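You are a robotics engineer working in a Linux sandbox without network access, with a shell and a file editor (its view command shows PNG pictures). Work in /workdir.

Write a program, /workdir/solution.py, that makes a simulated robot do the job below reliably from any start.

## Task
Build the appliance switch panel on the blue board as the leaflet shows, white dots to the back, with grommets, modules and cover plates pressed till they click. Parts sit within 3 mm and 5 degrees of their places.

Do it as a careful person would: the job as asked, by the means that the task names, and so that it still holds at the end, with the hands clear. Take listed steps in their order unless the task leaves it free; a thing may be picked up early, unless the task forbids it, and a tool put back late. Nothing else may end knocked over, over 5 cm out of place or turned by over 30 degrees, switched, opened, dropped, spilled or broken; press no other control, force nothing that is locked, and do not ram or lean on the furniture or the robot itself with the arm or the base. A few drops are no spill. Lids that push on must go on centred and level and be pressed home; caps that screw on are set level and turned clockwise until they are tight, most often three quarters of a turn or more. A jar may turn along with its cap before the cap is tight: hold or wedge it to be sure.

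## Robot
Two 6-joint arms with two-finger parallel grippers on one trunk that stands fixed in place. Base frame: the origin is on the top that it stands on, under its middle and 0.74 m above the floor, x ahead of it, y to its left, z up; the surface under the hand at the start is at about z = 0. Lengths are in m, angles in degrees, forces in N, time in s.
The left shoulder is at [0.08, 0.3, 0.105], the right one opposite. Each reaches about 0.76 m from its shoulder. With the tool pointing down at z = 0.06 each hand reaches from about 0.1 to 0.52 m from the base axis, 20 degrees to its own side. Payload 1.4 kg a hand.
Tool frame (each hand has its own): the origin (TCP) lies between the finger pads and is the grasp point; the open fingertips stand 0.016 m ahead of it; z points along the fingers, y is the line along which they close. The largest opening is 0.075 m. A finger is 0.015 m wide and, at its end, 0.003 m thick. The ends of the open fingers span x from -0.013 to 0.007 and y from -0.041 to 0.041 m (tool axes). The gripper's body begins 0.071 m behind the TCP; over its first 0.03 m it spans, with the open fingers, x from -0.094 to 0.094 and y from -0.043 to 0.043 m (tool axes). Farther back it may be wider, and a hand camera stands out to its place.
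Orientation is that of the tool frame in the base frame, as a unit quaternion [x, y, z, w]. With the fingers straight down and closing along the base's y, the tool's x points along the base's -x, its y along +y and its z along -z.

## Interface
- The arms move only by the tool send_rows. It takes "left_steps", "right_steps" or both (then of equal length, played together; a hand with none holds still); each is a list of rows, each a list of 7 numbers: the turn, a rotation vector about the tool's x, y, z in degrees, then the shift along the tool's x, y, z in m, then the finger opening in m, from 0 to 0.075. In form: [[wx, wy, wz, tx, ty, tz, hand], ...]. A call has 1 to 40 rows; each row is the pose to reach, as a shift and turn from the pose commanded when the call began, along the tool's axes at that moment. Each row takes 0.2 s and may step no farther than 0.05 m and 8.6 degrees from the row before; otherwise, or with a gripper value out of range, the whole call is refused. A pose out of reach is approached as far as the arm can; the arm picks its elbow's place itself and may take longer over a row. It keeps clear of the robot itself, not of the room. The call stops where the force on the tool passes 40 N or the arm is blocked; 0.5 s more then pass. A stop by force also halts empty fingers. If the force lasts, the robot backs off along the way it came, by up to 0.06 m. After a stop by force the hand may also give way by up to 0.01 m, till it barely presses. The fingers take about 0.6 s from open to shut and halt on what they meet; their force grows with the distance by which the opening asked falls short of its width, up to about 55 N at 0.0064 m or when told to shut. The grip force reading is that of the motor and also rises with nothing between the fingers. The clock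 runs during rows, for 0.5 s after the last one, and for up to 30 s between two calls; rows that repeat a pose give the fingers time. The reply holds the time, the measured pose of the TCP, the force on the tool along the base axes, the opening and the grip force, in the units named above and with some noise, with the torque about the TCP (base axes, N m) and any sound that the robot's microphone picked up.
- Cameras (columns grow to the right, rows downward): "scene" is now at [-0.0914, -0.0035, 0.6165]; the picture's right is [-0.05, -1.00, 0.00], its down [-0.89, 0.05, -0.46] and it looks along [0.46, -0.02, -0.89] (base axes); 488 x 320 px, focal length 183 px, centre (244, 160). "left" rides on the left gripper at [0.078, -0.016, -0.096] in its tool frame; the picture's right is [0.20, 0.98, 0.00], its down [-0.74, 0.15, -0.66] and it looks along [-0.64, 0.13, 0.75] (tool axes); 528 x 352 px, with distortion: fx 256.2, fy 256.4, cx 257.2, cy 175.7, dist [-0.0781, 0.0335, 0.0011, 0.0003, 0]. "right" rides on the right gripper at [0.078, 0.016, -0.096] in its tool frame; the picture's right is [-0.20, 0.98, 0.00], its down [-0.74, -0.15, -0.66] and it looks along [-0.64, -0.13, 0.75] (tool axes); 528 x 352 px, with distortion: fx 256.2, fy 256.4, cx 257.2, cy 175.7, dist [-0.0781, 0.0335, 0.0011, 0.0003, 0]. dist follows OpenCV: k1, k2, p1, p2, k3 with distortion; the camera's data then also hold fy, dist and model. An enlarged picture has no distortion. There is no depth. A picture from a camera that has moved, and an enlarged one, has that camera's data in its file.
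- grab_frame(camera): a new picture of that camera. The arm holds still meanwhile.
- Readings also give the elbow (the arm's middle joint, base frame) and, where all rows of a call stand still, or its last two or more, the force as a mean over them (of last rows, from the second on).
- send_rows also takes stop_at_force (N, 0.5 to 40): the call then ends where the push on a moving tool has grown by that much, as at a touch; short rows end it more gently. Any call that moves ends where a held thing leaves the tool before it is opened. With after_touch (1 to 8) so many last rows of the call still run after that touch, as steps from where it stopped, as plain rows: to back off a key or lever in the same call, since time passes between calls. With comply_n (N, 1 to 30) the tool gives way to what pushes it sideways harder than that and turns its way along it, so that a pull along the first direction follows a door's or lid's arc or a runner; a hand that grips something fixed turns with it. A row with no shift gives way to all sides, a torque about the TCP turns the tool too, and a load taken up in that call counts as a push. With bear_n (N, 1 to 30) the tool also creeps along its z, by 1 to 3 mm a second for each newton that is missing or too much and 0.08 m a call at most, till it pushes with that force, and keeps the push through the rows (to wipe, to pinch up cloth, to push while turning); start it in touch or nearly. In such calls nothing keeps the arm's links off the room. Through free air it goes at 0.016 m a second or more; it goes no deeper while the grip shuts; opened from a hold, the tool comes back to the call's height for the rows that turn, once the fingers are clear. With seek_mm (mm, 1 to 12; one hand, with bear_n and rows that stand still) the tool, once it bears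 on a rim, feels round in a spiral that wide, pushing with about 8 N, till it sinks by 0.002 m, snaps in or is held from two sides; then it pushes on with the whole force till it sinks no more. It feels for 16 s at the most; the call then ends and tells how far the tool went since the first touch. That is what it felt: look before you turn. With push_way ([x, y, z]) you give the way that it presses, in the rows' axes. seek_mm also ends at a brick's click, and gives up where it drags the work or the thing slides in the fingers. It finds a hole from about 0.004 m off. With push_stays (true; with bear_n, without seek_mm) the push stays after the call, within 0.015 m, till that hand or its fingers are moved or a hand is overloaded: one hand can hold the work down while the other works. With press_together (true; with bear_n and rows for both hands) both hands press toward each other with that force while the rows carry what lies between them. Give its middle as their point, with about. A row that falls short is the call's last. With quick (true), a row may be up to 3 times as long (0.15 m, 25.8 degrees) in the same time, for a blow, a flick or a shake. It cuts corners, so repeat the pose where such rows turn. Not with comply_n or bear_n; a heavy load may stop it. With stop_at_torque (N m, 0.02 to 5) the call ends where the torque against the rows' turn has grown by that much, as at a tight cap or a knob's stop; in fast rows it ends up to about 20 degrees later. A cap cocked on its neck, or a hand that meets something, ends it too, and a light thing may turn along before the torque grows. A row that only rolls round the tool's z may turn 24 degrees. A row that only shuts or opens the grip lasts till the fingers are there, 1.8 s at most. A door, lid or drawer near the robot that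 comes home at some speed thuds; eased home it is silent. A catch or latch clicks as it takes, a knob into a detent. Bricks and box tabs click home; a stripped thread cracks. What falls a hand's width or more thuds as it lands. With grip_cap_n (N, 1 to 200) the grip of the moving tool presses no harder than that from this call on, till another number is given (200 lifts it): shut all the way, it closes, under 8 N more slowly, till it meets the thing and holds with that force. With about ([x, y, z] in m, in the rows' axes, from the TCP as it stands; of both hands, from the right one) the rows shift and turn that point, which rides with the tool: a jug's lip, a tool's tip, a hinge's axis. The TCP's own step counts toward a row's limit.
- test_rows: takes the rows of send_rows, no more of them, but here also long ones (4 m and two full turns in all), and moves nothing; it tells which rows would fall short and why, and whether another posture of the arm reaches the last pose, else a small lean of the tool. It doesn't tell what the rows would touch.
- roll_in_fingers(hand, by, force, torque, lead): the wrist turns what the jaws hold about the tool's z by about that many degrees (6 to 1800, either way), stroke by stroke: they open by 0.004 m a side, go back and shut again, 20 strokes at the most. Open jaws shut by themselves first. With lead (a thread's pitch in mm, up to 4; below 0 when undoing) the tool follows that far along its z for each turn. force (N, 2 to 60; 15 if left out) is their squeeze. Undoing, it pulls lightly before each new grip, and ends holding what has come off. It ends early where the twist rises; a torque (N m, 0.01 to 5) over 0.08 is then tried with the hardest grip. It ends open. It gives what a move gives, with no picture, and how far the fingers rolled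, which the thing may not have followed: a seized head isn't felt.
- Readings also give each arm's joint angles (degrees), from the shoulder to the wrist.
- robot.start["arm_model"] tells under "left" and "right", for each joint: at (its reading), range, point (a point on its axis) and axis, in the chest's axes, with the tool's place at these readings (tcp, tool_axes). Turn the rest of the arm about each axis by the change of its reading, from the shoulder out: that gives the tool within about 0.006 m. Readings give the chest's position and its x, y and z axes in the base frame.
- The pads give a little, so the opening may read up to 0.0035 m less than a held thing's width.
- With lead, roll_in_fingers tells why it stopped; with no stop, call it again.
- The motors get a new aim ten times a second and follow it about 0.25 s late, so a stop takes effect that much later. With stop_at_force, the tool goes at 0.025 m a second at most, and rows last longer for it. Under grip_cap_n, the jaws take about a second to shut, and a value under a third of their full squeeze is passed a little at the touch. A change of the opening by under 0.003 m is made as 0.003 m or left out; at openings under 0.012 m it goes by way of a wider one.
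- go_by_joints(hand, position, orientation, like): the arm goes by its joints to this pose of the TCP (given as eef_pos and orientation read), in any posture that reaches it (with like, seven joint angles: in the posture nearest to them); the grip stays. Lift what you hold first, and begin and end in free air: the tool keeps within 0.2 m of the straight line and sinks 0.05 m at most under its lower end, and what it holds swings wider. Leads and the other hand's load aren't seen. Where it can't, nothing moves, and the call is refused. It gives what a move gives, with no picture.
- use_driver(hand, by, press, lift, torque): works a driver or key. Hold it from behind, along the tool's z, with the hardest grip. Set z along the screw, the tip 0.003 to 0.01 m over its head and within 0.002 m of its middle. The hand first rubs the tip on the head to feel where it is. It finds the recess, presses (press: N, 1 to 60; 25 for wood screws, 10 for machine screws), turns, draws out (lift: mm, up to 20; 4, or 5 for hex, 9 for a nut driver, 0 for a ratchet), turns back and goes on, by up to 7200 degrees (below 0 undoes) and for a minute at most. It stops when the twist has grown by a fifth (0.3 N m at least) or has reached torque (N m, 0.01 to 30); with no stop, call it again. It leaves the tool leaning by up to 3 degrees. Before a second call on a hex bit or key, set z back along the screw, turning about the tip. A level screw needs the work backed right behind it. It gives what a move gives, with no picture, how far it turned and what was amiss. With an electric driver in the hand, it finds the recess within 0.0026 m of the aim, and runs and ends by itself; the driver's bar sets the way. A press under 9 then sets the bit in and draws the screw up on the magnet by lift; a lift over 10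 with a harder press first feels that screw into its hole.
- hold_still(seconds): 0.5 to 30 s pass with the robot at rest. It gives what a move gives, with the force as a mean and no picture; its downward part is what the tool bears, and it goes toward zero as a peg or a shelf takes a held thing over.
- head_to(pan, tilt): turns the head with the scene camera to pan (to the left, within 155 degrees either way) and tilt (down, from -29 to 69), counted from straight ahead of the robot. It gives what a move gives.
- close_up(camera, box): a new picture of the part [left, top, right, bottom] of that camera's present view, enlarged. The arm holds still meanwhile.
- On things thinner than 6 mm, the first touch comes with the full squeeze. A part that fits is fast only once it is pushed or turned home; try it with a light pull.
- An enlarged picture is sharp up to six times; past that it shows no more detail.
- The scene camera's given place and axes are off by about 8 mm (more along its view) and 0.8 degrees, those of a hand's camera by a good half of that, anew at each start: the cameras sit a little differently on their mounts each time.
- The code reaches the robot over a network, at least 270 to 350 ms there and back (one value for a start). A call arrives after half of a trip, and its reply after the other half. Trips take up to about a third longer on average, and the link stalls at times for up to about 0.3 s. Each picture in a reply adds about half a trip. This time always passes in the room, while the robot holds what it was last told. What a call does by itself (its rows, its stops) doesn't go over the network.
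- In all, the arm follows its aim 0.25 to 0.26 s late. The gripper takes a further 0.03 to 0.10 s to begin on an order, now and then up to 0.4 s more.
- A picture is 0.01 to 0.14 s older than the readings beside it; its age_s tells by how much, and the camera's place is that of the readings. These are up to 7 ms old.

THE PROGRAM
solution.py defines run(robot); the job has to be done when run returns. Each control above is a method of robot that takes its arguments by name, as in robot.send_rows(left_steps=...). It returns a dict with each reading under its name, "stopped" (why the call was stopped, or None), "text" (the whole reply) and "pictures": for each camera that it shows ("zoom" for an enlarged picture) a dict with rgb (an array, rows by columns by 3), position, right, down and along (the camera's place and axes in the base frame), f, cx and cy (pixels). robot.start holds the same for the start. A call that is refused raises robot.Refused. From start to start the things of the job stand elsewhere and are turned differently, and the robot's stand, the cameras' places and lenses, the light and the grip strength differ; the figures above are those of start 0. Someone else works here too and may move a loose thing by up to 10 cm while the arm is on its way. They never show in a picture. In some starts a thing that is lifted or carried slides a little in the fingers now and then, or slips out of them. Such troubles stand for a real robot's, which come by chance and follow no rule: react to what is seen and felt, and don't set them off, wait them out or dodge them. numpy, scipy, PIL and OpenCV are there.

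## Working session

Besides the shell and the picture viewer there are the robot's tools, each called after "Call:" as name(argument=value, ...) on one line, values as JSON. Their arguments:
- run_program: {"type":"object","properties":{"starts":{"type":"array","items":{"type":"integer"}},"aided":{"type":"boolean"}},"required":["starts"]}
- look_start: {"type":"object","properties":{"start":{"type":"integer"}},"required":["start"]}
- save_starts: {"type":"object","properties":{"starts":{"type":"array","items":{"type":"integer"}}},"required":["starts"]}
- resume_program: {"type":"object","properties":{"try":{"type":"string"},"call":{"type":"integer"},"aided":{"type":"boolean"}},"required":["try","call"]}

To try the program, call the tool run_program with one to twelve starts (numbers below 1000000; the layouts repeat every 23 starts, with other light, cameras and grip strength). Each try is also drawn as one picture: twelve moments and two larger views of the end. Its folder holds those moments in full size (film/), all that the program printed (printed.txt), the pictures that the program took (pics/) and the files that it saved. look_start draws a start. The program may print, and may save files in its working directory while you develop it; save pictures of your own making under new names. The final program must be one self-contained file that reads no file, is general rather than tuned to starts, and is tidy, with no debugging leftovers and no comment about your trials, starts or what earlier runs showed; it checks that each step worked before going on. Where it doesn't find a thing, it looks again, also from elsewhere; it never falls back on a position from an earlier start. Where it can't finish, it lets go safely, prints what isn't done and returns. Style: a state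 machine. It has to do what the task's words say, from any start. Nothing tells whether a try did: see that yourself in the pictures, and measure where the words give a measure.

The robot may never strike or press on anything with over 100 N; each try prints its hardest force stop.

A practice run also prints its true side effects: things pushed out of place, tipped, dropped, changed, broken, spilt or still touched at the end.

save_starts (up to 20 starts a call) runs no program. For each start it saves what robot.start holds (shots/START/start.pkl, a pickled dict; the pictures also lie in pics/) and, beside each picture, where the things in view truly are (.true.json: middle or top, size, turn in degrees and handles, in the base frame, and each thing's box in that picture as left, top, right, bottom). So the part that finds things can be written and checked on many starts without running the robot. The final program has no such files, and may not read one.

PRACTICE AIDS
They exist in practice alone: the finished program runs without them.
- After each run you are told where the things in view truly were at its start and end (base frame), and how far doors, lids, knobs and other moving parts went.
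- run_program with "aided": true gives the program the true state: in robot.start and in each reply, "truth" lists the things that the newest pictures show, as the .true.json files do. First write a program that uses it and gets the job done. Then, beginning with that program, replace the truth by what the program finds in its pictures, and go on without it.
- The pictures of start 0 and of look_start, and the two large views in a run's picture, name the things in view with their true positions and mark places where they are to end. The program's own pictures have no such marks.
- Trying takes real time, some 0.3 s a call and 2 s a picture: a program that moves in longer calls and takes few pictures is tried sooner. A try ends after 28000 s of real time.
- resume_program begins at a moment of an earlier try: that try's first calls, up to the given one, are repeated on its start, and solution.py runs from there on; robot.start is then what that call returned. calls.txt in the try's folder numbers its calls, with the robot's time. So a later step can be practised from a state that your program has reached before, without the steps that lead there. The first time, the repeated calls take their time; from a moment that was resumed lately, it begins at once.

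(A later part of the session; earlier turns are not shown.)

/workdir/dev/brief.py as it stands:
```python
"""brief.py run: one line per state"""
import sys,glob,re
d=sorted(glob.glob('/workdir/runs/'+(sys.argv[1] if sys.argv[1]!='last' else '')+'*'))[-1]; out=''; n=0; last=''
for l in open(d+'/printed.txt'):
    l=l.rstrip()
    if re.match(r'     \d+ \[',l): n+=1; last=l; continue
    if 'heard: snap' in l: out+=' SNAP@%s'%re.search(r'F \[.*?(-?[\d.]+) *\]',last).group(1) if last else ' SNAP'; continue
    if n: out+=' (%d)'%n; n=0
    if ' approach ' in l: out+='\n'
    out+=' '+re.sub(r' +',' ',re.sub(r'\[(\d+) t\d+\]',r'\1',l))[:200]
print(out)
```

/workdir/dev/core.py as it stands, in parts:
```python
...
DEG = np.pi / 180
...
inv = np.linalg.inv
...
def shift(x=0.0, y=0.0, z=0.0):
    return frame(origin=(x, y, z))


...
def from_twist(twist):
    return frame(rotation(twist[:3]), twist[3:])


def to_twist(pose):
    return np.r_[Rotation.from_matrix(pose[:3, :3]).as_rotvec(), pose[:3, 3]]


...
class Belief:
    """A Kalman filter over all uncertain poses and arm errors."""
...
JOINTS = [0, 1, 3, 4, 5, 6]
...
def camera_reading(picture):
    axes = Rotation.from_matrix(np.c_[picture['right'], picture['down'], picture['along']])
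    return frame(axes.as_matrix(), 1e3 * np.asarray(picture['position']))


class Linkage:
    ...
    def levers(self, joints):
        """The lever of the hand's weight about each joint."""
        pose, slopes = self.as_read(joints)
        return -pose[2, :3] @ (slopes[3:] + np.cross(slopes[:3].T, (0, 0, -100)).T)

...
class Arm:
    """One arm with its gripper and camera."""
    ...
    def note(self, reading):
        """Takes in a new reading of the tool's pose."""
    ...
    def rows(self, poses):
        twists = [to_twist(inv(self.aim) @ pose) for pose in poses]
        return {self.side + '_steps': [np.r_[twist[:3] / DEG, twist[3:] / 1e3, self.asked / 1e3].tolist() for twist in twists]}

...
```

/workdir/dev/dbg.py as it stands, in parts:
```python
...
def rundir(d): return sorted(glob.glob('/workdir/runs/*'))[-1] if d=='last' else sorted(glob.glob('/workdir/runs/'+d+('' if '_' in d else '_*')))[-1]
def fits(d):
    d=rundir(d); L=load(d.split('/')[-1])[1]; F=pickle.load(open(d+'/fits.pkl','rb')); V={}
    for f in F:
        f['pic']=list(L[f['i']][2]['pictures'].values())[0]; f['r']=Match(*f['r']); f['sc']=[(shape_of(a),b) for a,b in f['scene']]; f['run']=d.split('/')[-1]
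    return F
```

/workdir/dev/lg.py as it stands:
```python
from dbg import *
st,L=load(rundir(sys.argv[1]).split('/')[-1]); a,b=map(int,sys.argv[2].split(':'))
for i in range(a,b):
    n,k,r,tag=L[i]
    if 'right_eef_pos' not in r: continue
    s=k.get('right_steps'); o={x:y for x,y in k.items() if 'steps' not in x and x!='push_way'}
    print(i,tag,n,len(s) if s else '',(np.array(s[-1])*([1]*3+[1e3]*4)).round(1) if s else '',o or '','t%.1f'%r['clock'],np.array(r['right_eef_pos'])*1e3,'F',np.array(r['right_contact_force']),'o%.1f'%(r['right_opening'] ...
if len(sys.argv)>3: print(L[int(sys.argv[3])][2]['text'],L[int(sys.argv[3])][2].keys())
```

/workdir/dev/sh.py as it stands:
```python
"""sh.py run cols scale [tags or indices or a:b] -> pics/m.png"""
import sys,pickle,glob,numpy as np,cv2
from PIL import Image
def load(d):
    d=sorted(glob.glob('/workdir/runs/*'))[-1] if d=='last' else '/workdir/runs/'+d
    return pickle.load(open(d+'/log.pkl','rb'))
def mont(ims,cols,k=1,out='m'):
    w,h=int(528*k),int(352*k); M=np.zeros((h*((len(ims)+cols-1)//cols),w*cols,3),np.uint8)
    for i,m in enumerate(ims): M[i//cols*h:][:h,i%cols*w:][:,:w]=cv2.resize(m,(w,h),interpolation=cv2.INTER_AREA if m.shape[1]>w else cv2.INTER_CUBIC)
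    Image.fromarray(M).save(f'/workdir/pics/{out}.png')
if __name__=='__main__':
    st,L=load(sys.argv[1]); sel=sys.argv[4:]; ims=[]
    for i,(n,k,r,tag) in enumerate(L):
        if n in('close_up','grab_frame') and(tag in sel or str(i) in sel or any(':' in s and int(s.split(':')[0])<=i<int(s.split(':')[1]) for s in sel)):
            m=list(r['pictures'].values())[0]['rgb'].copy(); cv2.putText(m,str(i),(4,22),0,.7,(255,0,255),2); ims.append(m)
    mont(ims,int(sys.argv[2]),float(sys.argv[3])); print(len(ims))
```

View /workdir/start0/pics/000_scene.png

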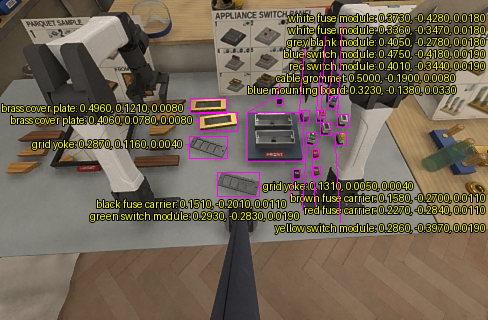

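```bash
cd /workdir && python3 dev/brief.py 021 | cut -c1-400; cat dev/leaf.py dev/leaf2.py; cat dev/dbg.py
```

```text
 0 prepare 4 search missing [] stand [ 553.22 -172.76 0.11] -94.56142887914696 [np.float64(0.6), np.float64(0.63), np.float64(0.63), np.float64(0.64), np.float64(0.65), np.float64(0.68), np.float64(0.71), np.float64(0.72
 42 approach black grommet side 0 lean 0 board True 49 grasp 52 carry open 24.6 in hand [ 0.15 -0.08 0.27 0.58 -0.11 0.06] 53 insert (4) 60 press SNAP@8.8 (4) 68 release
 70 approach black grommet side 0 lean 0 board True 82 grasp 85 carry open 24.6 in hand [ 0.37 -0.16 0.18 0.01 -0.08 -2.98] 86 insert (5) 95 press (8) 111 release
 113 approach steel yoke side 0 lean 0 board True 120 grasp 123 carry open 49.4 in hand [-0.11 -0.14 -0.26 -0.61 -0.21 0.38] 124 insert (6) 135 press (2) 139 release
 141 approach steel yoke side 0 lean 6 board True 155 grasp 158 carry open 49.4 in hand [ 0.08 -0.07 0.07 -1.08 -0.09 0.16] 159 insert (7) 172 press (2) 176 release
 178 approach red switch side 0 lean 0 board True 187 grasp 190 carry open 35.1 in hand [-0.11 0.21 0.11 0.8 -0.09 0.56] 191 insert (6) 202 press SNAP@14.6 (5) 212 release
 214 approach green switch side 0 lean 0 board True 226 grasp 229 carry open 35.1 in hand [-0.5 0.08 0.11 -0.36 -0.22 0.72] 230 insert (6) 241 press SNAP@23.4 (7) 255 release
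 257 approach blue switch side 0 lean 0 board True 269 grasp 272 carry open 40.8 in hand [-0.37 0.31 -0. 0.47 -0.17 -1.56] 273 insert (7) 286 press SNAP@19.8 (6) 298 release
 300 approach yellow switch side 0 lean 0 board True 311 grasp 314 carry open 35.4 in hand [ 0.24 0.81 1.25 -1.08 -0.05 1.2 ] 315 insert (6) 326 press SNAP@14.4 (5) 336 release
 338 approach grey blank side 0 lean 0 board True 351 grasp 354 carry open 35.1 in hand [-0.09 0.09 0.09 0.94 -0.17 0.58] 355 insert (6) 366 press SNAP@14.4 (5) 376 release
 378 approach white fuse side 0 lean 0 board True 385 grasp 388 carry open 35.1 in hand [-0.28 0.21 0.19 -0.19 -0.18 0.18] 389 insert (6) 400 press SNAP@21.7 (7) 414 release  >> 415 send_rows stopped in row 3 (right hand): the held thing left the tool; the commanded pose is now the measured one
 416 approach white fuse side 0 lean 0 board True 428 grasp 431 carry open 35.1 in hand [-0.13 0.24 0.39 -0.75 -0.14 -0.09] 432 insert (7) 445 press SNAP@17.3 (6) 457 release
 459 approach white fuse side 0 lean 0 board True 466 grasp 469 carry open 35.1 in hand [-0.03 0.1 0.39 -0.09 -0.1 0.16] 470 insert (6) 481 press SNAP@22.9 (7) 495 release
 497 approach brown carrier side 0 lean 10 board True 509 grasp 512 carry open 28.1 in hand [-0.3 -0.12 0.04 -0.38 -0.06 -1.16] 513 insert (5) 522 press (2) 526 release
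 528 approach black carrier side -90 lean 0 board True 537 grasp 540 carry open 18.1 in hand [ 0.34 0.17 0.51 -0.15 -0.01 -0.53] 541 insert (5) 550 press (2) 554 release
 556 approach red carrier side 0 lean 0 board True 563 grasp 566 carry open 28.1 in hand [-0.33 0.18 0.37 0.04 -0.15 0.59] 567 insert (5) 576 press (2) 580 release
 582 approach brass cover side 0 lean 11 board True 595 grasp 598 carry open 58.6 in hand [ 1.32 0.41 0.14 -0.72 -0.27 -0.53] 599 insert (6) 610 press SNAP@18.2 (6) 622 release
 624 approach brass cover side 0 lean 36 board True 636 grasp 639 carry open 58.6 in hand [-0.44 -0.15 0.13 0.7 -0.55 -0.14] 640 insert (5) 649 press SNAP@13.5 (5) 659 release 661 finish
from dbg import *
import json
ims=[]
for n in range(20):
    st=pickle.load(open(f'/workdir/shots/{n}/start.pkl','rb')); p=st['pictures']['scene']; v=View(p); C=camera_reading(p)
    # top-down rectification on z=0: x 400..760 (up), y 250..-550 (right)
    X,Y=np.meshgrid(np.arange(760,400,-2.),np.arange(250,-550,-2.),indexing='ij'); P=np.stack([X,Y,0*X],-1)
    uv=v.project(apply(inv(C),P)).astype(np.float32); im=cv2.remap(p['rgb'],uv,None,cv2.INTER_CUBIC)
    for x in(550,600,650): im[(760-x)//2,::4]=(255,0,0)
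    for y in(100,0,-100,-200,-300,-400): im[::4,(250-y)//2]=(0,0,255) if y else (0,160,0)
    cv2.putText(im,str(n),(2,16),0,.6,(255,0,255),2); ims.append(im)
from PIL import Image
Image.fromarray(np.vstack([np.hstack(ims[i:i+4]) for i in range(0,20,4)])).save('/workdir/pics/m.png')
from dbg import *
from scipy.optimize import least_squares
p=pickle.load(open('/workdir/shots/4/start.pkl','rb'))['pictures']['scene']; v=View(p); C=camera_reading(p)
obs=np.array([(37,444),(496,355),(199,402),(347,374),(175,300),(331,272),(145,178),(315,148),(113,42),(292,13)])/5+(170,10)-.4
def pts(q):
    x,y,yaw,t,W,c,m,h=q; S=np.array([(-W/2,0),(W/2,0)]+[(s*c,m+i*h) for i in range(4) for s in(-1,1)])
    return apply(inv(C)@shift(x,y,2)@turn(z=yaw)@turn(x=90-t),np.c_[S,0*S[:,0]])
r=least_squares(lambda q:(v.project(pts(q))-obs).ravel(),[550,-150,-90,20,420,66,10,100]); print(r.x,np.abs(r.fun).max())
x,y,yaw,t,W,c,m,h=r.x; T=inv(C)@shift(x,y,2)@turn(z=yaw)@turn(x=90-t)
X,Y=np.meshgrid(np.arange(-240,240,1.),np.arange(440,-30,-1.)); im=cv2.remap(p['rgb'],v.project(apply(T,np.stack([X,Y,0*X],-1))).astype(np.float32),None,cv2.INTER_CUBIC)
for y in range(0,440,50): im[440-y,::5]=(255,0,0)
from PIL import Image; Image.fromarray(im).save('/workdir/pics/m.png')
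import sys,pickle,time; sys.path.insert(0,'/workdir/dev')
from core import *
from sh import load,mont
np.set_printoptions(precision=2,suppress=True,linewidth=200)
U=np.r_[[1/DEG]*3,[1]*3]
def draw(view,items,scene=(),k=2,im=None):
    if im is None: im=cv2.resize((255*(view.rgb/255.)**.7).astype(np.uint8),None,fx=k,fy=k,interpolation=cv2.INTER_CUBIC)
    for sh,T in items:
        P,_,_=view.samples(sh,T,[s for s in scene if s[1] is not T])
        for x,y in np.round((view.project(P)+.5)*k-.5).astype(int): im[y,x]=(255,0,255); im[y,x+1]=(0,255,0); im[y+1,x]=(255,0,255); im[y+1,x+1]=(0,255,0)
    return im
class Fake:
    def __init__(s,run): s.start,s.log=load(run); s.i=0
    def __getattr__(s,n):
        def f(**k):
            while s.log[s.i][0]!=n: s.i+=1
            s.i+=1; s.last=s.log[s.i-1][2]; return s.last
        return f
import glob
KN={k.name:k for k in KINDS+(STAND,)}
def shape_of(n): return KN[n].shape if isinstance(n,str) else hand_shape(round(n,1))
def rundir(d): return sorted(glob.glob('/workdir/runs/*'))[-1] if d=='last' else sorted(glob.glob('/workdir/runs/'+d+('' if '_' in d else '_*')))[-1]
def fits(d):
    d=rundir(d); L=load(d.split('/')[-1])[1]; F=pickle.load(open(d+'/fits.pkl','rb')); V={}
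    for f in F:
        f['pic']=list(L[f['i']][2]['pictures'].values())[0]; f['r']=Match(*f['r']); f['sc']=[(shape_of(a),b) for a,b in f['scene']]; f['run']=d.split('/')[-1]
    return F
```

View /workdir/runs/021_start7/film.png

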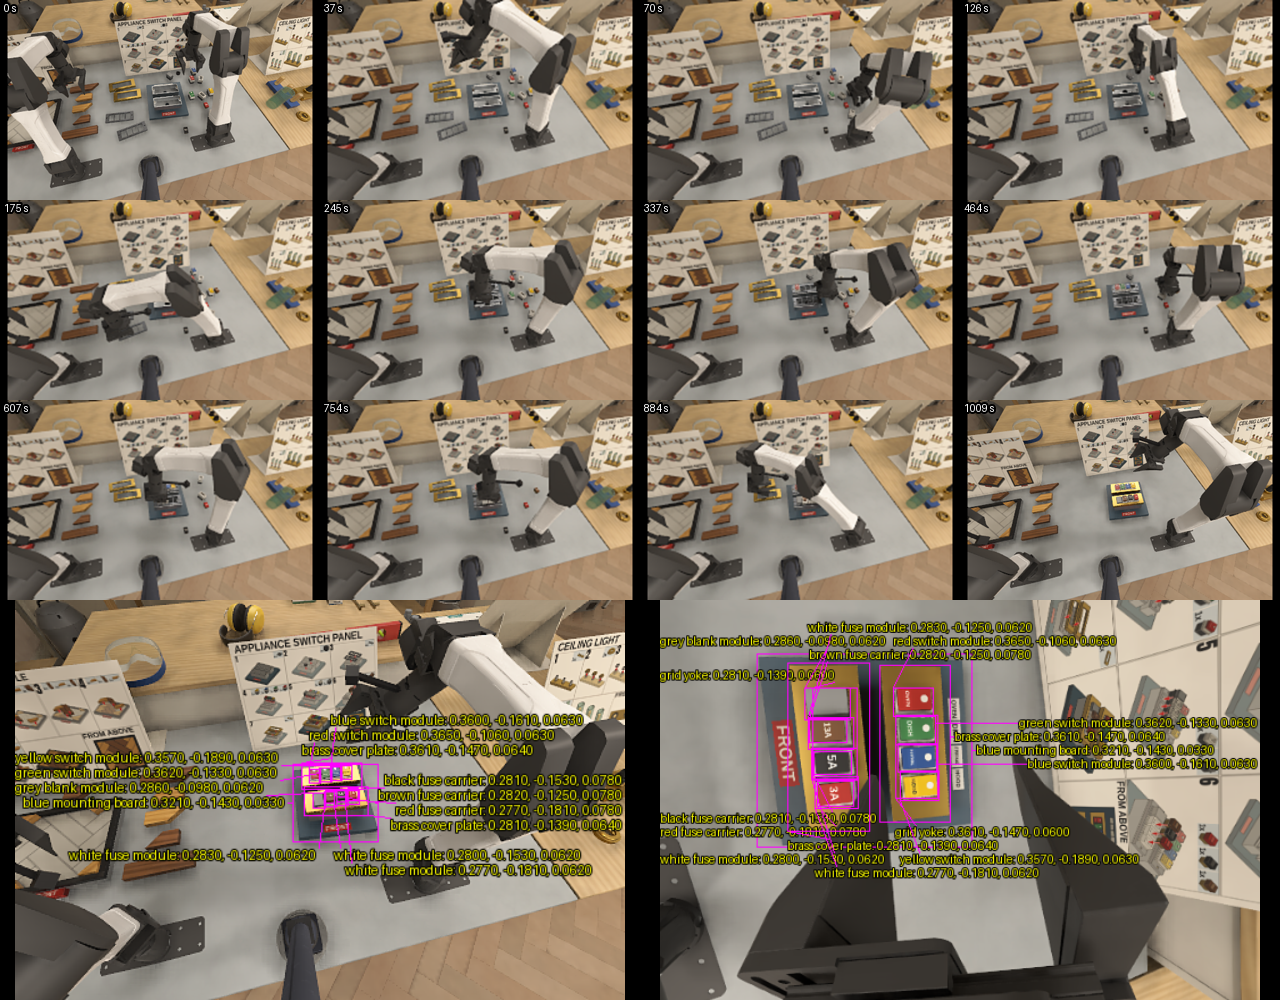

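```bash
cd /workdir/dev && cat > db.py <<'E'
from dbg import *
import matplotlib
E
python3 -c "import matplotlib" ; cat > db.py <<'E'
from dbg import *
st,L=load(rundir(sys.argv[1]).split('/')[-1])
for s in('left','right'): print(s,np.array(st['arm_model'][s]['axis'])[JOINTS].round(2).tolist(),np.array(st['arm_model'][s]['range'])[JOINTS].tolist())
class R: start=st
A=Arm(R,'right',Belief()); K=A.linkage; rows=[]
for i,(n,k,r,tag) in enumerate(L):
    if n!='send_rows' or 'right_steps' not in k: continue
    s=np.array(k['right_steps'][-1]); aim=A.aim@from_twist(np.r_[s[:3]*DEG,s[3:6]*1e3]); q0=A.joints; l0=A.lead
    A.reply=r; A.note(A.reading); A.aim=A.reading if r['stopped'] else aim
    rows.append((i,tag,(A.joints-q0)/DEG,A.lead/DEG,l0/DEG,K.levers(A.joints),np.array(r['right_contact_force'])))
pickle.dump(rows,open('/tmp/rows.pkl','wb'))
for j in range(6):
    S=[r for r in rows if r[1] in('approach','carry','search','grasp','release')and abs(r[2][j])>.15]
    X=np.array([[1,r[5][j],np.sign(r[2][j]),np.sign(r[2][j])*abs(r[5][j])] for r in S]); y=np.array([r[3][j] for r in S])
    c=np.linalg.lstsq(X,y,rcond=None)[0]; print(j,len(S),'c',c*[1,100,1,100],'rms %.3f'%(X@c-y).std(),'raw %.3f'%y.std())
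for r in rows:
    if 141<=r[0]<176 or 257<=r[0]<286: print(r[0],r[1][:4],'dq',r[2],'lead',r[3],'F',r[6])
E
python3 db.py 021; python3 lg.py 021 411:417 415
```

```text
left [[0.0, 0.0, -1.0], [0.01, 1.0, 0.0], [0.01, 1.0, 0.0], [0.01, 1.0, 0.0], [1.0, -0.01, -0.02], [0.02, 0.0, 1.0]] [[-148.0, 173.0], [-88.0, 118.0], [2.0, 175.0], [-88.0, 88.0], [2.0, 178.0], [-118.0, 118.0]]
right [[0.0, 0.0, 1.0], [-0.01, 1.0, 0.0], [-0.01, 1.0, 0.0], [-0.01, 1.0, 0.0], [-1.0, -0.01, 0.04], [-0.04, 0.0, -1.0]] [[-148.0, 173.0], [-88.0, 118.0], [2.0, 175.0], [-88.0, 88.0], [2.0, 178.0], [-118.0, 118.0]]
0 83 c [ 0.04 -0.    0.07  0.  ] rms 0.212 raw 0.222
1 109 c [-0.12  0.08  0.15 -0.01] rms 0.366 raw 0.402
2 140 c [-0.52  0.23  0.78 -0.29] rms 0.448 raw 0.466
3 142 c [-0.14  0.05  0.1   0.22] rms 0.359 raw 0.391
4 78 c [-0.12 -0.16  0.25 -0.5 ] rms 0.215 raw 0.255
5 97 c [ 0.12  0.71  0.16 -1.74] rms 0.286 raw 0.323
141 appr dq [ 31.03  33.48 -47.72   9.43  -1.18  31.05] lead [-0.04  0.82 -1.13  0.3  -0.37  0.35] F [-2.9 -5.6 -0.7]
143 appr dq [ 0.12 -0.12  3.58 -3.53 -0.45  0.31] lead [ 0.04  0.08 -0.23 -0.12 -0.43  0.24] F [0.6 0.9 0.8]
145 appr dq [ 0.05 -0.34  0.74 -0.36 -0.51 -0.09] lead [ 0.09 -0.57  0.19 -0.47 -0.24  0.04] F [2.7 4.8 1. ]
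148 appr dq [ 0.1  -0.78  5.   -5.2   0.03 -0.06] lead [ 0.11 -0.29  0.24 -0.56 -0.22 -0.03] F [0.4 1.  0.3]
150 appr dq [-0.15 -0.19  0.46 -0.53 -0.03 -0.06] lead [ 0.26  0.34 -0.38 -0.04 -0.15 -0.03] F [2.6 3.2 0.3]
152 appr dq [ 0.24 -0.07  0.41 -0.3   0.11 -0.1 ] lead [ 0.    0.78 -1.22  0.65 -0.28 -0.01] F [-0.9 -1.5  0.7]
154 appr dq [-0.1   0.7  -1.12  0.92 -0.33 -0.01] lead [ 0.03  0.39 -0.38 -0.    0.01  0.11] F [-0.9 -1.8 -0.2]
155 gras dq [ 0.09  0.03  0.01 -0.21  0.2   0.08] lead [-0.05  0.35 -0.39  0.21 -0.2   0.03] F [ 0.8 -0.2  1.2]
156 gras dq [-0.1   0.04 -1.99  2.27 -0.14 -0.1 ] lead [-0.02  0.01 -0.56  0.4  -0.06  0.06] F [-1.1 -1.4 -1.5]
158 carr dq [-23.76 -49.79  57.99  -6.84  -1.44 -23.07] lead [-0.33  0.08 -0.05 -0.13 -0.32 -0.32] F [0.7 0.9 0. ]
160 inse dq [-0.41  0.36  0.62 -0.62 -0.24 -0.25] lead [-0.07 -0.06 -0.05 -0.22 -0.26 -0.25] F [ 0.5  0.2 -0.6]
162 inse dq [-0.    0.14  1.47 -2.05 -0.13 -0.15] lead [ 0.18 -0.25  0.39 -0.37  0.02  0.06] F [-0.5 -0.9 -0.8]
164 inse dq [ 0.35 -0.03  0.92 -0.57  0.26  0.08] lead [ 0.12 -0.35 -0.1   0.01  0.06  0.21] F [ 0.5  0.6 -1.1]
166 inse dq [-0.03 -0.09 -0.42  0.4  -0.11  0.13] lead [ 0.23 -0.32 -0.29  0.1   0.26  0.38] F [-0.4  0.7 -1.2]
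168 inse dq [ 0.18 -0.09  0.78 -0.93  0.12  0.02] lead [ 0.08 -0.02 -0.06 -0.22  0.26  0.41] F [ 1.  -0.1 -0.2]
170 inse dq [ 0.02  0.18  1.76 -2.18  0.11  0.1 ] lead [-0.05  0.32 -0.03 -0.23  0.13  0.26] F [-0.1  0.8 -0.4]
172 pres dq [ 0.09  0.35 -0.06  0.17 -0.1  -0.  ] lead [ 0.14  0.05  0.34 -0.11 -0.02  0.37] F [ 0.4  0.  -0.5]
174 pres dq [ 0.2   0.02 -0.12  0.08  0.24  0.11] lead [ 0.01 -0.34 -0.18  0.06 -0.06  0.27] F [-0.3 -0.6 -0.6]
257 appr dq [-37.01  12.02 -11.9   -1.57  -0.05 -43.92] lead [-0.09  0.05  0.87 -0.97 -0.02 -0.07] F [-1.9  0.5 -0.9]
259 appr dq [-0.05 -0.    3.72 -3.66  0.41 -0.21] lead [-0.09  0.03  0.54 -0.52  0.09  0.11] F [0.6 0.  0.3]
262 appr dq [ 0.06  0.09  4.1  -4.43  0.23  0.06] lead [-0.19  0.36  0.35 -0.4   0.04  0.21] F [ 1.2 -0.3  0.1]
264 appr dq [-0.2   0.54 -0.19  0.13  0.02  0.3 ] lead [-0.01  0.18  0.39 -0.51  0.01  0.08] F [ 2.4  1.2 -0.1]
266 appr dq [ 0.1   0.02  0.02 -0.03 -0.   -0.07] lead [-0.04 -0.    0.39 -0.52 -0.05  0.06] F [-1.6  1.1  0.6]
268 appr dq [ 0.04 -0.13  0.33 -0.68 -0.02  0.03] lead [-0.03 -0.09  0.17  0.07 -0.06 -0.05] F [-0.4  0.4  0.3]
269 gras dq [ 0.04  0.27 -0.54  0.59  0.01 -0.11] lead [-0.07 -0.36  0.72 -0.52 -0.07  0.06] F [-3.  -0.3  0.3]
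270 gras dq [-0.05 -0.03 -1.92  2.28  0.01  0.12] lead [-0.02 -0.71  0.5  -0.28 -0.09 -0.06] F [ 0.4  0.3 -0.7]
272 carr dq [ 32.38 -17.49   7.1   10.17  -1.32  39.02] lead [ 0.39 -0.59  0.46 -0.29  0.18  0.75] F [2.5 1.5 1.1]
274 inse dq [ 0.93 -0.14  3.46 -3.24  0.24  1.25] lead [ 0.08 -0.29  0.11 -0.19  0.07  0.59] F [ 0.1 -0.1  0.2]
276 inse dq [-0.21  0.14  1.1  -1.58 -0.06  0.12] lead [ 0.11 -0.18  0.8  -0.64  0.06  0.41] F [ 0.6  0.8 -0.7]
278 inse dq [-0.04 -0.02  0.83 -0.59  0.04 -0.04] lead [-0.05  0.08  0.58 -0.48 -0.04  0.21] F [-0.5  0.6 -0.1]
280 inse dq [-0.14  0.58  0.72 -0.72 -0.01 -0.05] lead [-0.06 -0.21  0.85 -0.8  -0.05  0.02] F [-0.7 -0.1 -0.1]
282 inse dq [-0.01  0.01  1.98 -2.22 -0.04 -0.25] lead [-0.07 -0.38  1.04 -0.95 -0.04  0.07] F [ 0.  -0.3 -0.2]
284 inse dq [ 0.04 -0.4   2.01 -2.06 -0.09  0.04] lead [-0.1   0.05  0.86 -0.86 -0.02  0.15] F [0.6 0.8 1.8]
412 press send_rows 13 [  6.   -2.2  -0.2  -1.   -9.  -41.9   0. ]  t627.1 [ 283.5 -125.5   84.4] F [1.5 1.1 0.8] o35.1 g 58.2 
414 release send_rows 2 [ 0.  -0.   0.   0.  -0.   0.  40.1]  t630.5 [ 283.3 -125.7   83.3] F [ 0.   0.2 -0.1] o41.3 g 12.3 
415 release send_rows 5 [ -0.    0.    0.   -0.   -0.4 -26.3  40.1]  t631.7 [ 282.6 -127.    91.5] F [ 0.6 -0.1 -1.1] o39.2 g 0.1 stopped in row 3 (right hand): the held thing left the tool; the commanded pose is now the measured one
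416 approach send_rows 11 [ -0.7   0.7 -30.1 212.5 -36.7  22.8  47.6]  t635.3 [ 296.1 -342.3   73.2] F [-1.4  0.2 -1. ] o47.3 g 0.1 
clock: 631.7
left_eef_pos: [0.1759, 0.4389, 0.1979]
left_orientation: [-0.413, 0.885, 0.09, 0.197]
left_contact_force: [-0.2, 0.6, 0.6]
left_wrist_torque: [-0.01, 0.0, -0.02]
left_opening: 0.0751
left_grip_force: 0.0
left_joint angles: [-50.3, -30.0, 0.0, 110.2, 74.8, 89.8, -0.1]
left_elbow: [-0.011, 0.214, 0.3339]
right_eef_pos: [0.2826, -0.127, 0.0915]
right_orientation: [-0.666, 0.746, -0.006, -0.004]
right_contact_force: [0.6, -0.1, -1.1]
right_wrist_torque: [0.04, -0.04, -0.02]
right_opening: 0.0392
right_grip_force: 0.1
right_joint angles: [43.9, 10.0, 0.0, 101.4, 69.0, 90.7, -39.6]
right_elbow: [0.1081, -0.2542, 0.365]
right joints allow a turn about the tool's z of: [170.0, -80.0]
chest position: [0.0, 0.0, 0.105]
chest axes: [[1.0, 0.0, 0.0], [0.0, 1.0, 0.0], [0.0, 0.0, 1.0]]
head pan, tilt: [-13.7, 55.7]
stopped in row 3 (right hand): the held thing left the tool; the commanded pose is now the measured one dict_keys(['stopped', 'text', 'clock', 'left_eef_pos', 'left_orientation', 'left_contact_force', 'left_wrist_torque', 'left_opening', 'left_grip_force', 'left_joint angles', 'left_elbow', 'right_eef_pos', 'right_orientation', 'right_contact_force', 'right_wrist_torque', 'right_opening', 'right_grip_force', 'right_joint angles', 'right_elbow', "right joints allow a turn about the tool's z of", 'chest position', 'chest axes', 'head pan, tilt', 'stopped in row 3 (right hand)', 'pictures'])Traceback (most recent call last):
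  File "<string>", line 1, in <module>
    import matplotlib
ModuleNotFoundError: No module named 'matplotlib'
```

```bash
cd /workdir/dev && cat > db2.py <<'E'
from dbg import *
st,L=load(rundir(sys.argv[1]).split('/')[-1]); a,b=map(int,sys.argv[2].split(':'))
class R: start=st
A=Arm(R,'right',Belief()); K=A.linkage; last=A.reading
for i,(n,k,r,tag) in enumerate(L):
    if n=='send_rows' and 'right_steps' in k:
        s=np.array(k['right_steps'][-1]); a0=A.aim; aim=A.aim@from_twist(np.r_[s[:3]*DEG,s[3:6]*1e3]); A.reply=r; A.aim=A.reading if r['stopped'] else aim; p=A.reading
        if a<=i<b: print(i,tag[:4],'t%.1f'%r['clock'],len(k['right_steps']),'cmd',(aim-a0)[:3,3].round(1),'went',(p-last)[:3,3].round(1),'lead',(A.aim-p)[:3,3].round(1),(Rotation.from_matrix((A.aim@inv(p))[:3,:3]).as_rotvec()/DEG).round(1),'F',r['right_contact_force'])
        last=p
    elif n=='close_up':
        p=camera_reading(r['pictures']['zoom'])@inv(A.mount)
        if a<=i<b: print(i,'    pic drift',(p-last)[:3,3].round(1))
        last=p
E
python3 db2.py 021 141:176; python3 db2.py 021 257:286
```

```text
141 appr t216.8 10 cmd [-87.2 259.4 -37. ] went [-86.3 257.7 -33. ] lead [-0.1  2.2 -1.8] [ 0.2  0.4 -0.4] F [-2.9, -5.6, -0.7]
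142     pic drift [ 1.4 -0.   0.5]
143 appr t219.1 3 cmd [ -2.5   2.4 -12.8] went [ -2.9   2.7 -15.3] lead [-1.   1.9  0.1] [ 0.4  0.3 -0.2] F [0.6, 0.9, 0.8]
144     pic drift [ 1.2 -0.5 -0.3]
145 appr t221.3 3 cmd [-1.5  0.4  2.7] went [-3.2  0.5 -0.3] lead [-0.5  2.4  3.5] [ 0.9 -0.1  0.1] F [2.7, 4.8, 1.0]
146     pic drift [ 1.2 -0.4 -0.2]
147     pic drift [-0.  0. -0.]
148 appr t224.3 4 cmd [  0.6   2.9 -18.4] went [ -0.5   3.3 -15.8] lead [-0.6  2.3  1.1] [ 0.6 -0.1  0.2] F [0.4, 1.0, 0.3]
149     pic drift [ 0.8 -0.4  0.1]
150 appr t226.5 3 cmd [ 0.1  0.  -2.8] went [ 0.5  0.4 -0.7] lead [-1.7  2.3 -1.1] [0.1 0.1 0.3] F [2.6, 3.2, 0.3]
151     pic drift [-0.2  0.  -1.1]
152 appr t228.7 3 cmd [ 0.  -0.4 -1. ] went [-1.3  0.4 -0.1] lead [-0.2  1.5 -0.9] [-0.1  0.3  0. ] F [-0.9, -1.5, 0.7]
153     pic drift [ 1.3 -0.4  0.1]
154 appr t231.0 3 cmd [ 0.1 -0.5 -1.1] went [-1.5  0.3 -0.7] lead [ 0.2  1.1 -1.4] [-0.   0.  -0.1] F [-0.9, -1.8, -0.2]
155 gras t232.4 2 cmd [0. 0. 0.] went [ 0.2  0.8 -0.3] lead [-0.   0.3 -1.1] [-0.1  0.3 -0.1] F [0.8, -0.2, 1.2]
156 gras t233.9 3 cmd [ 0.  -1.3 11.9] went [-0.2 -1.5  8.5] lead [0.2 0.5 2.3] [ 0.2 -0.  -0.1] F [-1.1, -1.4, -1.5]
157     pic drift [ 1.3 -0.5 -0.2]
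158 carr t240.1 18 cmd [   9.6 -255.    67.6] went [   7.3 -253.9   70.4] lead [ 1.2 -0.1 -0.3] [0.3 0.1 0. ] F [0.7, 0.9, 0.0]
159     pic drift [ 1.4 -0.9 -0.2]
160 inse t242.6 3 cmd [ 0.2 -0.1 -3.8] went [-0.8 -0.4 -4.2] lead [0.8 1.1 0.3] [ 0.4 -0.1  0.2] F [0.5, 0.2, -0.6]
161     pic drift [ 1.5 -0.4 -0.2]
162 inse t244.9 3 cmd [-0.4  0.7 -8.1] went [-0.4  1.7 -7. ] lead [-0.7  0.5 -0.6] [ 0.1 -0.2  0.1] F [-0.5, -0.9, -0.8]
163     pic drift [ 1.  -0.4 -0.1]
164 inse t247.3 3 cmd [-1.4 -0.4 -1.1] went [-3.2 -0.2 -3.6] lead [0.1 0.7 2. ] [ 0.2 -0.4 -0.1] F [0.5, 0.6, -1.1]
165     pic drift [ 1.  -0.5 -0.2]
166 inse t249.7 3 cmd [0.4 0.8 2.9] went [-0.9  0.9  2.4] lead [0.4 1.1 2.7] [ 0.1 -0.5 -0.2] F [-0.4, 0.7, -1.2]
167     pic drift [ 1.3 -0.1 -0.1]
168 inse t252.1 3 cmd [ 0.3 -0.  -5.3] went [-1.5  0.6 -2.9] lead [0.9 0.5 0.4] [ 0.  -0.4 -0.3] F [1.0, -0.1, -0.2]
169     pic drift [ 1.1 -0.1  0.3]
170 inse t255.1 6 cmd [  0.4  -0.3 -10.1] went [-0.8  0.1 -8.8] lead [ 0.9  0.2 -1.3] [-0.1 -0.  -0.3] F [-0.1, 0.8, -0.4]
171     pic drift [ 1.  -0.1 -0. ]
172 pres t257.5 3 cmd [-3.5 -0.2 -1.7] went [-1.9  0.3 -1.3] lead [-1.7 -0.2 -1.6] [-0.2  0.3 -0.2] F [0.4, 0.0, -0.5]
173     pic drift [ 1.1 -0.1 -0.1]
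174 pres t260.2 4 cmd [2.  1.4 4.4] went [-1.1  0.5  0.6] lead [0.3 0.8 2.2] [ 0.4 -0.3 -0.3] F [-0.3, -0.6, -0.6]
175     pic drift [ 1.4 -0.3 -0. ]
257 appr t391.2 10 cmd [ 124.1 -230.7  -32.6] went [ 123.9 -228.7  -28.4] lead [ 0.2 -0.6 -4.2] [ 0.  -0.1 -0. ] F [-1.9, 0.5, -0.9]
258     pic drift [ 1.  -0.9  0. ]
259 appr t393.3 3 cmd [ -1.8  -1.8 -14.3] went [ -2.   -0.6 -16. ] lead [-0.5 -0.9 -2.5] [-0.1  0.1 -0.2] F [0.6, 0.0, 0.3]
260     pic drift [ 1.3  0.1 -0.4]
261     pic drift [-0.1  0.   0. ]
262 appr t396.6 4 cmd [ -1.1  -0.8 -19.9] went [ -2.   -0.3 -17.9] lead [-0.8 -1.5 -4. ] [-0.   0.3 -0.4] F [1.2, -0.3, 0.1]
263     pic drift [ 0.9 -0.2 -0.1]
264 appr t398.8 3 cmd [ 0.1 -0.1 -1.9] went [-1.6 -1.3 -2.9] lead [-0.  -0.1 -3. ] [-0.   0.1 -0.1] F [2.4, 1.2, -0.1]
265     pic drift [ 1.   0.4 -0.1]
266 appr t401.0 3 cmd [0.4 0.6 1.1] went [-0.8  0.3 -0.1] lead [ 0.2 -0.2 -1.7] [ 0.  -0.1 -0.1] F [-1.6, 1.1, 0.6]
267     pic drift [ 1.  -0.2  0.1]
268 appr t403.2 3 cmd [0.2 0.5 1. ] went [ 0.4  0.5 -0.6] lead [-1.   0.  -0.2] [0.1 0.2 0. ] F [-0.4, 0.4, 0.3]
269 gras t405.2 2 cmd [ 0.  0. -0.] went [0.  0.3 0.4] lead [-1.  -0.3 -0.6] [ 0.1 -0.2 -0.1] F [-3.0, -0.3, 0.3]
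270 gras t406.7 3 cmd [ 0.1 -0.  12. ] went [-0.4 -0.4  8.6] lead [-0.5  0.1  2.8] [ 0.1 -0.5  0. ] F [0.4, 0.3, -0.7]
271     pic drift [ 1.2 -0.1 -0.4]
272 carr t412.1 16 cmd [-122.4  200.3   80.3] went [-122.1  199.3   82.1] lead [-2.   1.2  1.4] [ 0.1 -0.5 -0.4] F [2.5, 1.5, 1.1]
273     pic drift [ 0.7  0.3 -0.2]
274 inse t414.9 4 cmd [ -1.6   3.3 -14.5] went [ -4.    3.8 -14. ] lead [-0.3  0.4  1. ] [ 0.1 -0.4 -0.5] F [0.1, -0.1, 0.2]
275     pic drift [ 1.1 -0.3 -0. ]
276 inse t417.4 3 cmd [ 1.2 -0.3 -9.4] went [ 0.9  0.4 -5.9] lead [-1.1  0.1 -2.4] [-0.  -0.1 -0.3] F [0.6, 0.8, -0.7]
277     pic drift [ 0.9 -0.3  0.3]
278 inse t419.8 3 cmd [-0.2 -1.4 -3.9] went [-1.7 -0.6 -3.7] lead [-0.5 -0.4 -3. ] [-0.1  0.2 -0.3] F [-0.5, 0.6, -0.1]
279     pic drift [ 1.1 -0.3 -0.5]
280 inse t422.5 4 cmd [ 0.4 -0.8 -5.9] went [-0.9 -0.5 -5.8] lead [-0.3 -0.4 -2.6] [ 0.1 -0.1 -0.1] F [-0.7, -0.1, -0.1]
281     pic drift [ 1.  -0.4  0.1]
282 inse t425.4 5 cmd [ 0.1 -0.1 -8.8] went [-0.6  0.6 -9. ] lead [-0.6 -0.7 -2.5] [ 0.2 -0.2 -0.1] F [0.0, -0.3, -0.2]
283     pic drift [ 1.1 -0.3 -0.4]
284 inse t428.3 5 cmd [-0.6  0.  -8.3] went [-1.9  0.4 -6.3] lead [-0.4 -0.7 -4. ] [-0.   0.1 -0.2] F [0.6, 0.8, 1.8]
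285     pic drift [ 1.  -0.3 -0.3]
```

```bash
cd /workdir/dev && cat > db3.py <<'E'
from dbg import *
for run in sys.argv[1:]:
    st,L=load(rundir(run).split('/')[-1])
    class R: start=st
    A=Arm(R,'right',Belief()); M=[]; prev=None
    for i,(n,k,r,tag) in enumerate(L):
        if n=='send_rows': A.reply=r; prev=i
        elif n=='close_up' and prev==i-1: M.append(to_twist(inv(A.mount)@inv(A.reading)@camera_reading(r['pictures']['zoom']))*U)
    M=np.array(M); print(run,len(M),'mean',M.mean(0),'sd',M.std(0),'mount',A.mount[:3,3],st['right_eef_pos'],st['pictures']['right']['position'],st['pictures']['right'].get('age_s'))
    print((A.mount@from_twist(M.mean(0)/U))[:3,3])
    z=[r['pictures']['zoom'] for n,k,r,t in L if n=='close_up'][3]; print({a:b for a,b in z.items() if a!='rgb'})
E
python3 db3.py 021 018_start3 018_start5 015
```

```text
021 279 mean [ 0.06 -0.04  0.02 -0.96  0.06  0.08] sd [0.06 0.08 0.07 0.39 0.31 0.25] mount [ 77.75  16.83 -96.37] [0.3974, -0.2964, 0.1181] [ 0.32 -0.28  0.22] 0.108
[ 77.85  15.88 -96.34]
{'position': array([ 0.32, -0.16,  0.36]), 'right': array([ 0.95, -0.17,  0.24]), 'down': array([-0.21, -0.97,  0.13]), 'along': array([ 0.21, -0.18, -0.96]), 'f': 959.7, 'cx': 863.7, 'cy': -327.4, 'age_s': 0.109}
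018_start3 9 mean [ 0.02 -0.09 -0.11  0.66  0.67  0.07] sd [0.06 0.08 0.08 0.26 0.4  0.33] mount [ 78.73  15.55 -96.32] [0.3979, -0.2963, 0.118] [ 0.32 -0.28  0.22] 0.033
[ 78.05  16.08 -96.71]
{'position': array([ 0.32, -0.16,  0.36]), 'right': array([ 0.96, -0.17,  0.24]), 'down': array([-0.21, -0.97,  0.14]), 'along': array([ 0.21, -0.18, -0.96]), 'f': 992.9, 'cx': -38.0, 'cy': -62.3, 'age_s': 0.037}
018_start5 8 mean [-0.07 -0.02  0.01  0.48 -0.67 -0.12] sd [0.04 0.05 0.1  0.47 0.42 0.17] mount [ 77.52  15.99 -96.46] [0.3979, -0.2966, 0.1172] [ 0.32 -0.28  0.22] 0.126
[ 78.    16.58 -96.11]
{'position': array([ 0.32, -0.16,  0.36]), 'right': array([ 0.96, -0.17,  0.24]), 'down': array([-0.21, -0.97,  0.14]), 'along': array([ 0.21, -0.18, -0.96]), 'f': 701.6, 'cx': 738.9, 'cy': 506.5, 'age_s': 0.139}
015 0 mean nan sd nan mount [ 77.72  16.49 -96.4 ] [0.3976, -0.2966, 0.1178] [ 0.32 -0.28  0.22] 0.048
[nan nan nan]/workdir/dev/db3.py:9: RuntimeWarning: Mean of empty slice.
  M=np.array(M); print(run,len(M),'mean',M.mean(0),'sd',M.std(0),'mount',A.mount[:3,3],st['right_eef_pos'],st['pictures']['right']['position'],st['pictures']['right'].get('age_s'))
numpy/_core/_methods.py:144: RuntimeWarning: invalid value encountered in scalar divide
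  ret = ret.dtype.type(ret / rcount)
numpy/_core/_methods.py:222: RuntimeWarning: Degrees of freedom <= 0 for slice
  ret = _var(a, axis=axis, dtype=dtype, out=out, ddof=ddof,
numpy/_core/_methods.py:180: RuntimeWarning: invalid value encountered in divide
  arrmean = um.true_divide(arrmean, div, out=arrmean,
numpy/_core/_methods.py:214: RuntimeWarning: invalid value encountered in scalar divide
  ret = ret.dtype.type(ret / rcount)
/workdir/dev/db3.py:10: RuntimeWarning: Mean of empty slice.
  print((A.mount@from_twist(M.mean(0)/U))[:3,3])
Traceback (most recent call last):
  File "/workdir/dev/db3.py", line 11, in <module>
    z=[r['pictures']['zoom'] for n,k,r,t in L if n=='close_up'][3]; print({a:b for a,b in z.items() if a!='rgb'})
      ~~~~~~~~~~~~~~~~~~~~~~~~~~~~~~~~~~~~~~~~~~~~~~~~~~~~~~~~~^^^
IndexError: list index out of range
```

```bash
cd /workdir/dev && python3 - <<'E'
from dbg import *
np.set_printoptions(precision=5)
st,L=load('021_start7')
print(st['pictures']['right']['position'],st['right_eef_pos'],st['right_orientation'],st['arm_model']['right']['tcp'])
for i in (142,146,147,149,151,260,261):
    z=L[i][2]['pictures']['zoom']; print(i,z['position'],z['along'],list(L[i][2].keys()),L[i][2]['text'][:300])
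class R: start=st
A=Arm(R,'right',Belief()); M=[]; prev=None
for i,(n,k,r,tag) in enumerate(L):
    if n=='send_rows': A.reply=r; prev=i
    elif n=='close_up' and prev==i-1: M.append(((camera_reading(r['pictures']['zoom'])@inv(A.mount@shift(-.96,.06,.08)))-A.reading)[:3,3])
M=np.array(M); print(M.mean(0),M.std(0),np.percentile(np.abs(M),[50,90,99],axis=0))
E
```

```text
[ 0.3232 -0.28    0.2173] [0.3974, -0.2964, 0.1181] [0.001, 1.0, 0.003, -0.018] [0.3975, -0.2965, 0.0132]
142 [0.2495 0.0264 0.144 ] [ 0.2316  0.685  -0.6908] ['stopped', 'text', '1.51 times; it has an f, cx and cy of its own', 'pictures'] 1.51 times; it has an f, cx and cy of its own
146 [0.247  0.0282 0.1278] [ 0.2222  0.6889 -0.6899] ['stopped', 'text', '1.40 times; it has an f, cx and cy of its own', 'pictures'] 1.40 times; it has an f, cx and cy of its own
147 [0.247  0.0282 0.1278] [ 0.2222  0.6889 -0.6899] ['stopped', 'text', '1.40 times; it has an f, cx and cy of its own', 'pictures'] 1.40 times; it has an f, cx and cy of its own
149 [0.2469 0.0296 0.1106] [ 0.2252  0.7003 -0.6773] ['stopped', 'text', '1.32 times; it has an f, cx and cy of its own', 'pictures'] 1.32 times; it has an f, cx and cy of its own
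151 [0.2471 0.0299 0.1086] [ 0.2261  0.7014 -0.676 ] ['stopped', 'text', '1.32 times; it has an f, cx and cy of its own', 'pictures'] 1.32 times; it has an f, cx and cy of its own
260 [ 0.4697 -0.4397  0.1584] [ 0.1245  0.6264 -0.7696] ['stopped', 'text', '3.63 times; it has an f, cx and cy of its own', 'pictures'] 3.63 times; it has an f, cx and cy of its own
261 [ 0.4696 -0.4397  0.1584] [ 0.1245  0.6264 -0.7696] ['stopped', 'text', '3.63 times; it has an f, cx and cy of its own', 'pictures'] 3.63 times; it has an f, cx and cy of its own
[ 0.20081  0.01517 -0.06295] [0.32637 0.41552 0.29822] [[0.21822 0.15467 0.12939]
 [0.58036 0.74259 0.38836]
 [1.26485 1.33557 1.07945]]
```

```bash
cd /workdir/dev && cat > sup.py <<'E'
from dbg import *
import collections
for run in sys.argv[1:]:
    F=fits(run); L=load(rundir(run).split('/')[-1])[1]; D=collections.defaultdict(list)
    best={}
    for f in F:
        if f['by'].startswith('fit<track'):
            key=(f['i'],f['shape'],tuple((f['pose'][:3,3]/5).round()))
            if key not in best or f['r'].support>best[key]['r'].support: best[key]=f
    for f in best.values(): D[L[f['i']][3],f['shape']].append((f['r'].support,f['r'].share))
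    for k in sorted(D): v=np.array(D[k]); print(run,k,len(v),'support',np.percentile(v[:,0],[0,20,50,100]),'share',np.percentile(v[:,1],[0,50]))
E
python3 sup.py 021
```

```text
021 ('approach', 'blank') 7 support [0.86 0.89 0.89 0.9 ] share [1. 1.]
021 ('approach', 'carrier') 15 support [0.88 0.88 0.9  0.91] share [1. 1.]
021 ('approach', 'cover') 13 support [0.58 0.61 0.63 0.72] share [0.8  0.91]
021 ('approach', 'fuse') 14 support [0.9  0.92 0.92 0.94] share [1. 1.]
021 ('approach', 'grommet') 10 support [0.85 0.85 0.87 0.89] share [1. 1.]
021 ('approach', 'switch') 23 support [0.82 0.83 0.84 0.85] share [1. 1.]
021 ('approach', 'yoke') 11 support [0.79 0.81 0.85 0.86] share [0.91 0.94]
021 ('grasp', 'blank') 1 support [0.89 0.89 0.89 0.89] share [0.79 0.79]
021 ('grasp', 'carrier') 3 support [0.9  0.9  0.91 0.94] share [0.65 0.75]
021 ('grasp', 'cover') 2 support [0.64 0.65 0.67 0.71] share [0.84 0.91]
021 ('grasp', 'fuse') 3 support [0.9  0.9  0.91 0.92] share [0.83 0.83]
021 ('grasp', 'grommet') 2 support [0.83 0.83 0.84 0.85] share [0.81 0.82]
021 ('grasp', 'switch') 4 support [0.84 0.84 0.85 0.86] share [0.84 0.86]
021 ('grasp', 'yoke') 2 support [0.82 0.83 0.83 0.84] share [0.9 0.9]
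021 ('insert', 'blank') 6 support [0.83 0.85 0.88 0.89] share [0.67 0.79]
021 ('insert', 'board') 98 support [0.83 0.86 0.9  0.97] share [0.08 0.23]
021 ('insert', 'carrier') 15 support [0.87 0.89 0.91 0.95] share [0.5  0.65]
021 ('insert', 'cover') 11 support [0.63 0.67 0.7  0.77] share [0.77 0.83]
021 ('insert', 'fuse') 34 support [0.85 0.88 0.9  0.95] share [0.39 0.77]
021 ('insert', 'grommet') 9 support [0.86 0.87 0.87 0.9 ] share [0.81 0.82]
021 ('insert', 'switch') 25 support [0.76 0.8  0.8  0.83] share [0.77 0.86]
021 ('insert', 'yoke') 74 support [0.   0.86 0.91 0.98] share [0.   0.36]
021 ('press', 'blank') 5 support [0.79 0.8  0.83 0.84] share [0.62 0.74]
021 ('press', 'board') 81 support [0.65 0.84 0.89 0.97] share [0.11 0.19]
021 ('press', 'carrier') 6 support [0.88 0.89 0.9  0.92] share [0.5  0.62]
021 ('press', 'cover') 11 support [0.65 0.73 0.79 0.84] share [0.65 0.69]
021 ('press', 'fuse') 26 support [0.88 0.91 0.92 0.93] share [0.39 0.75]
021 ('press', 'grommet') 12 support [0.88 0.88 0.89 0.9 ] share [0.72 0.81]
021 ('press', 'switch') 23 support [0.79 0.8  0.81 0.82] share [0.76 0.82]
021 ('press', 'yoke') 63 support [0.   0.84 0.92 0.96] share [0.   0.32]
```

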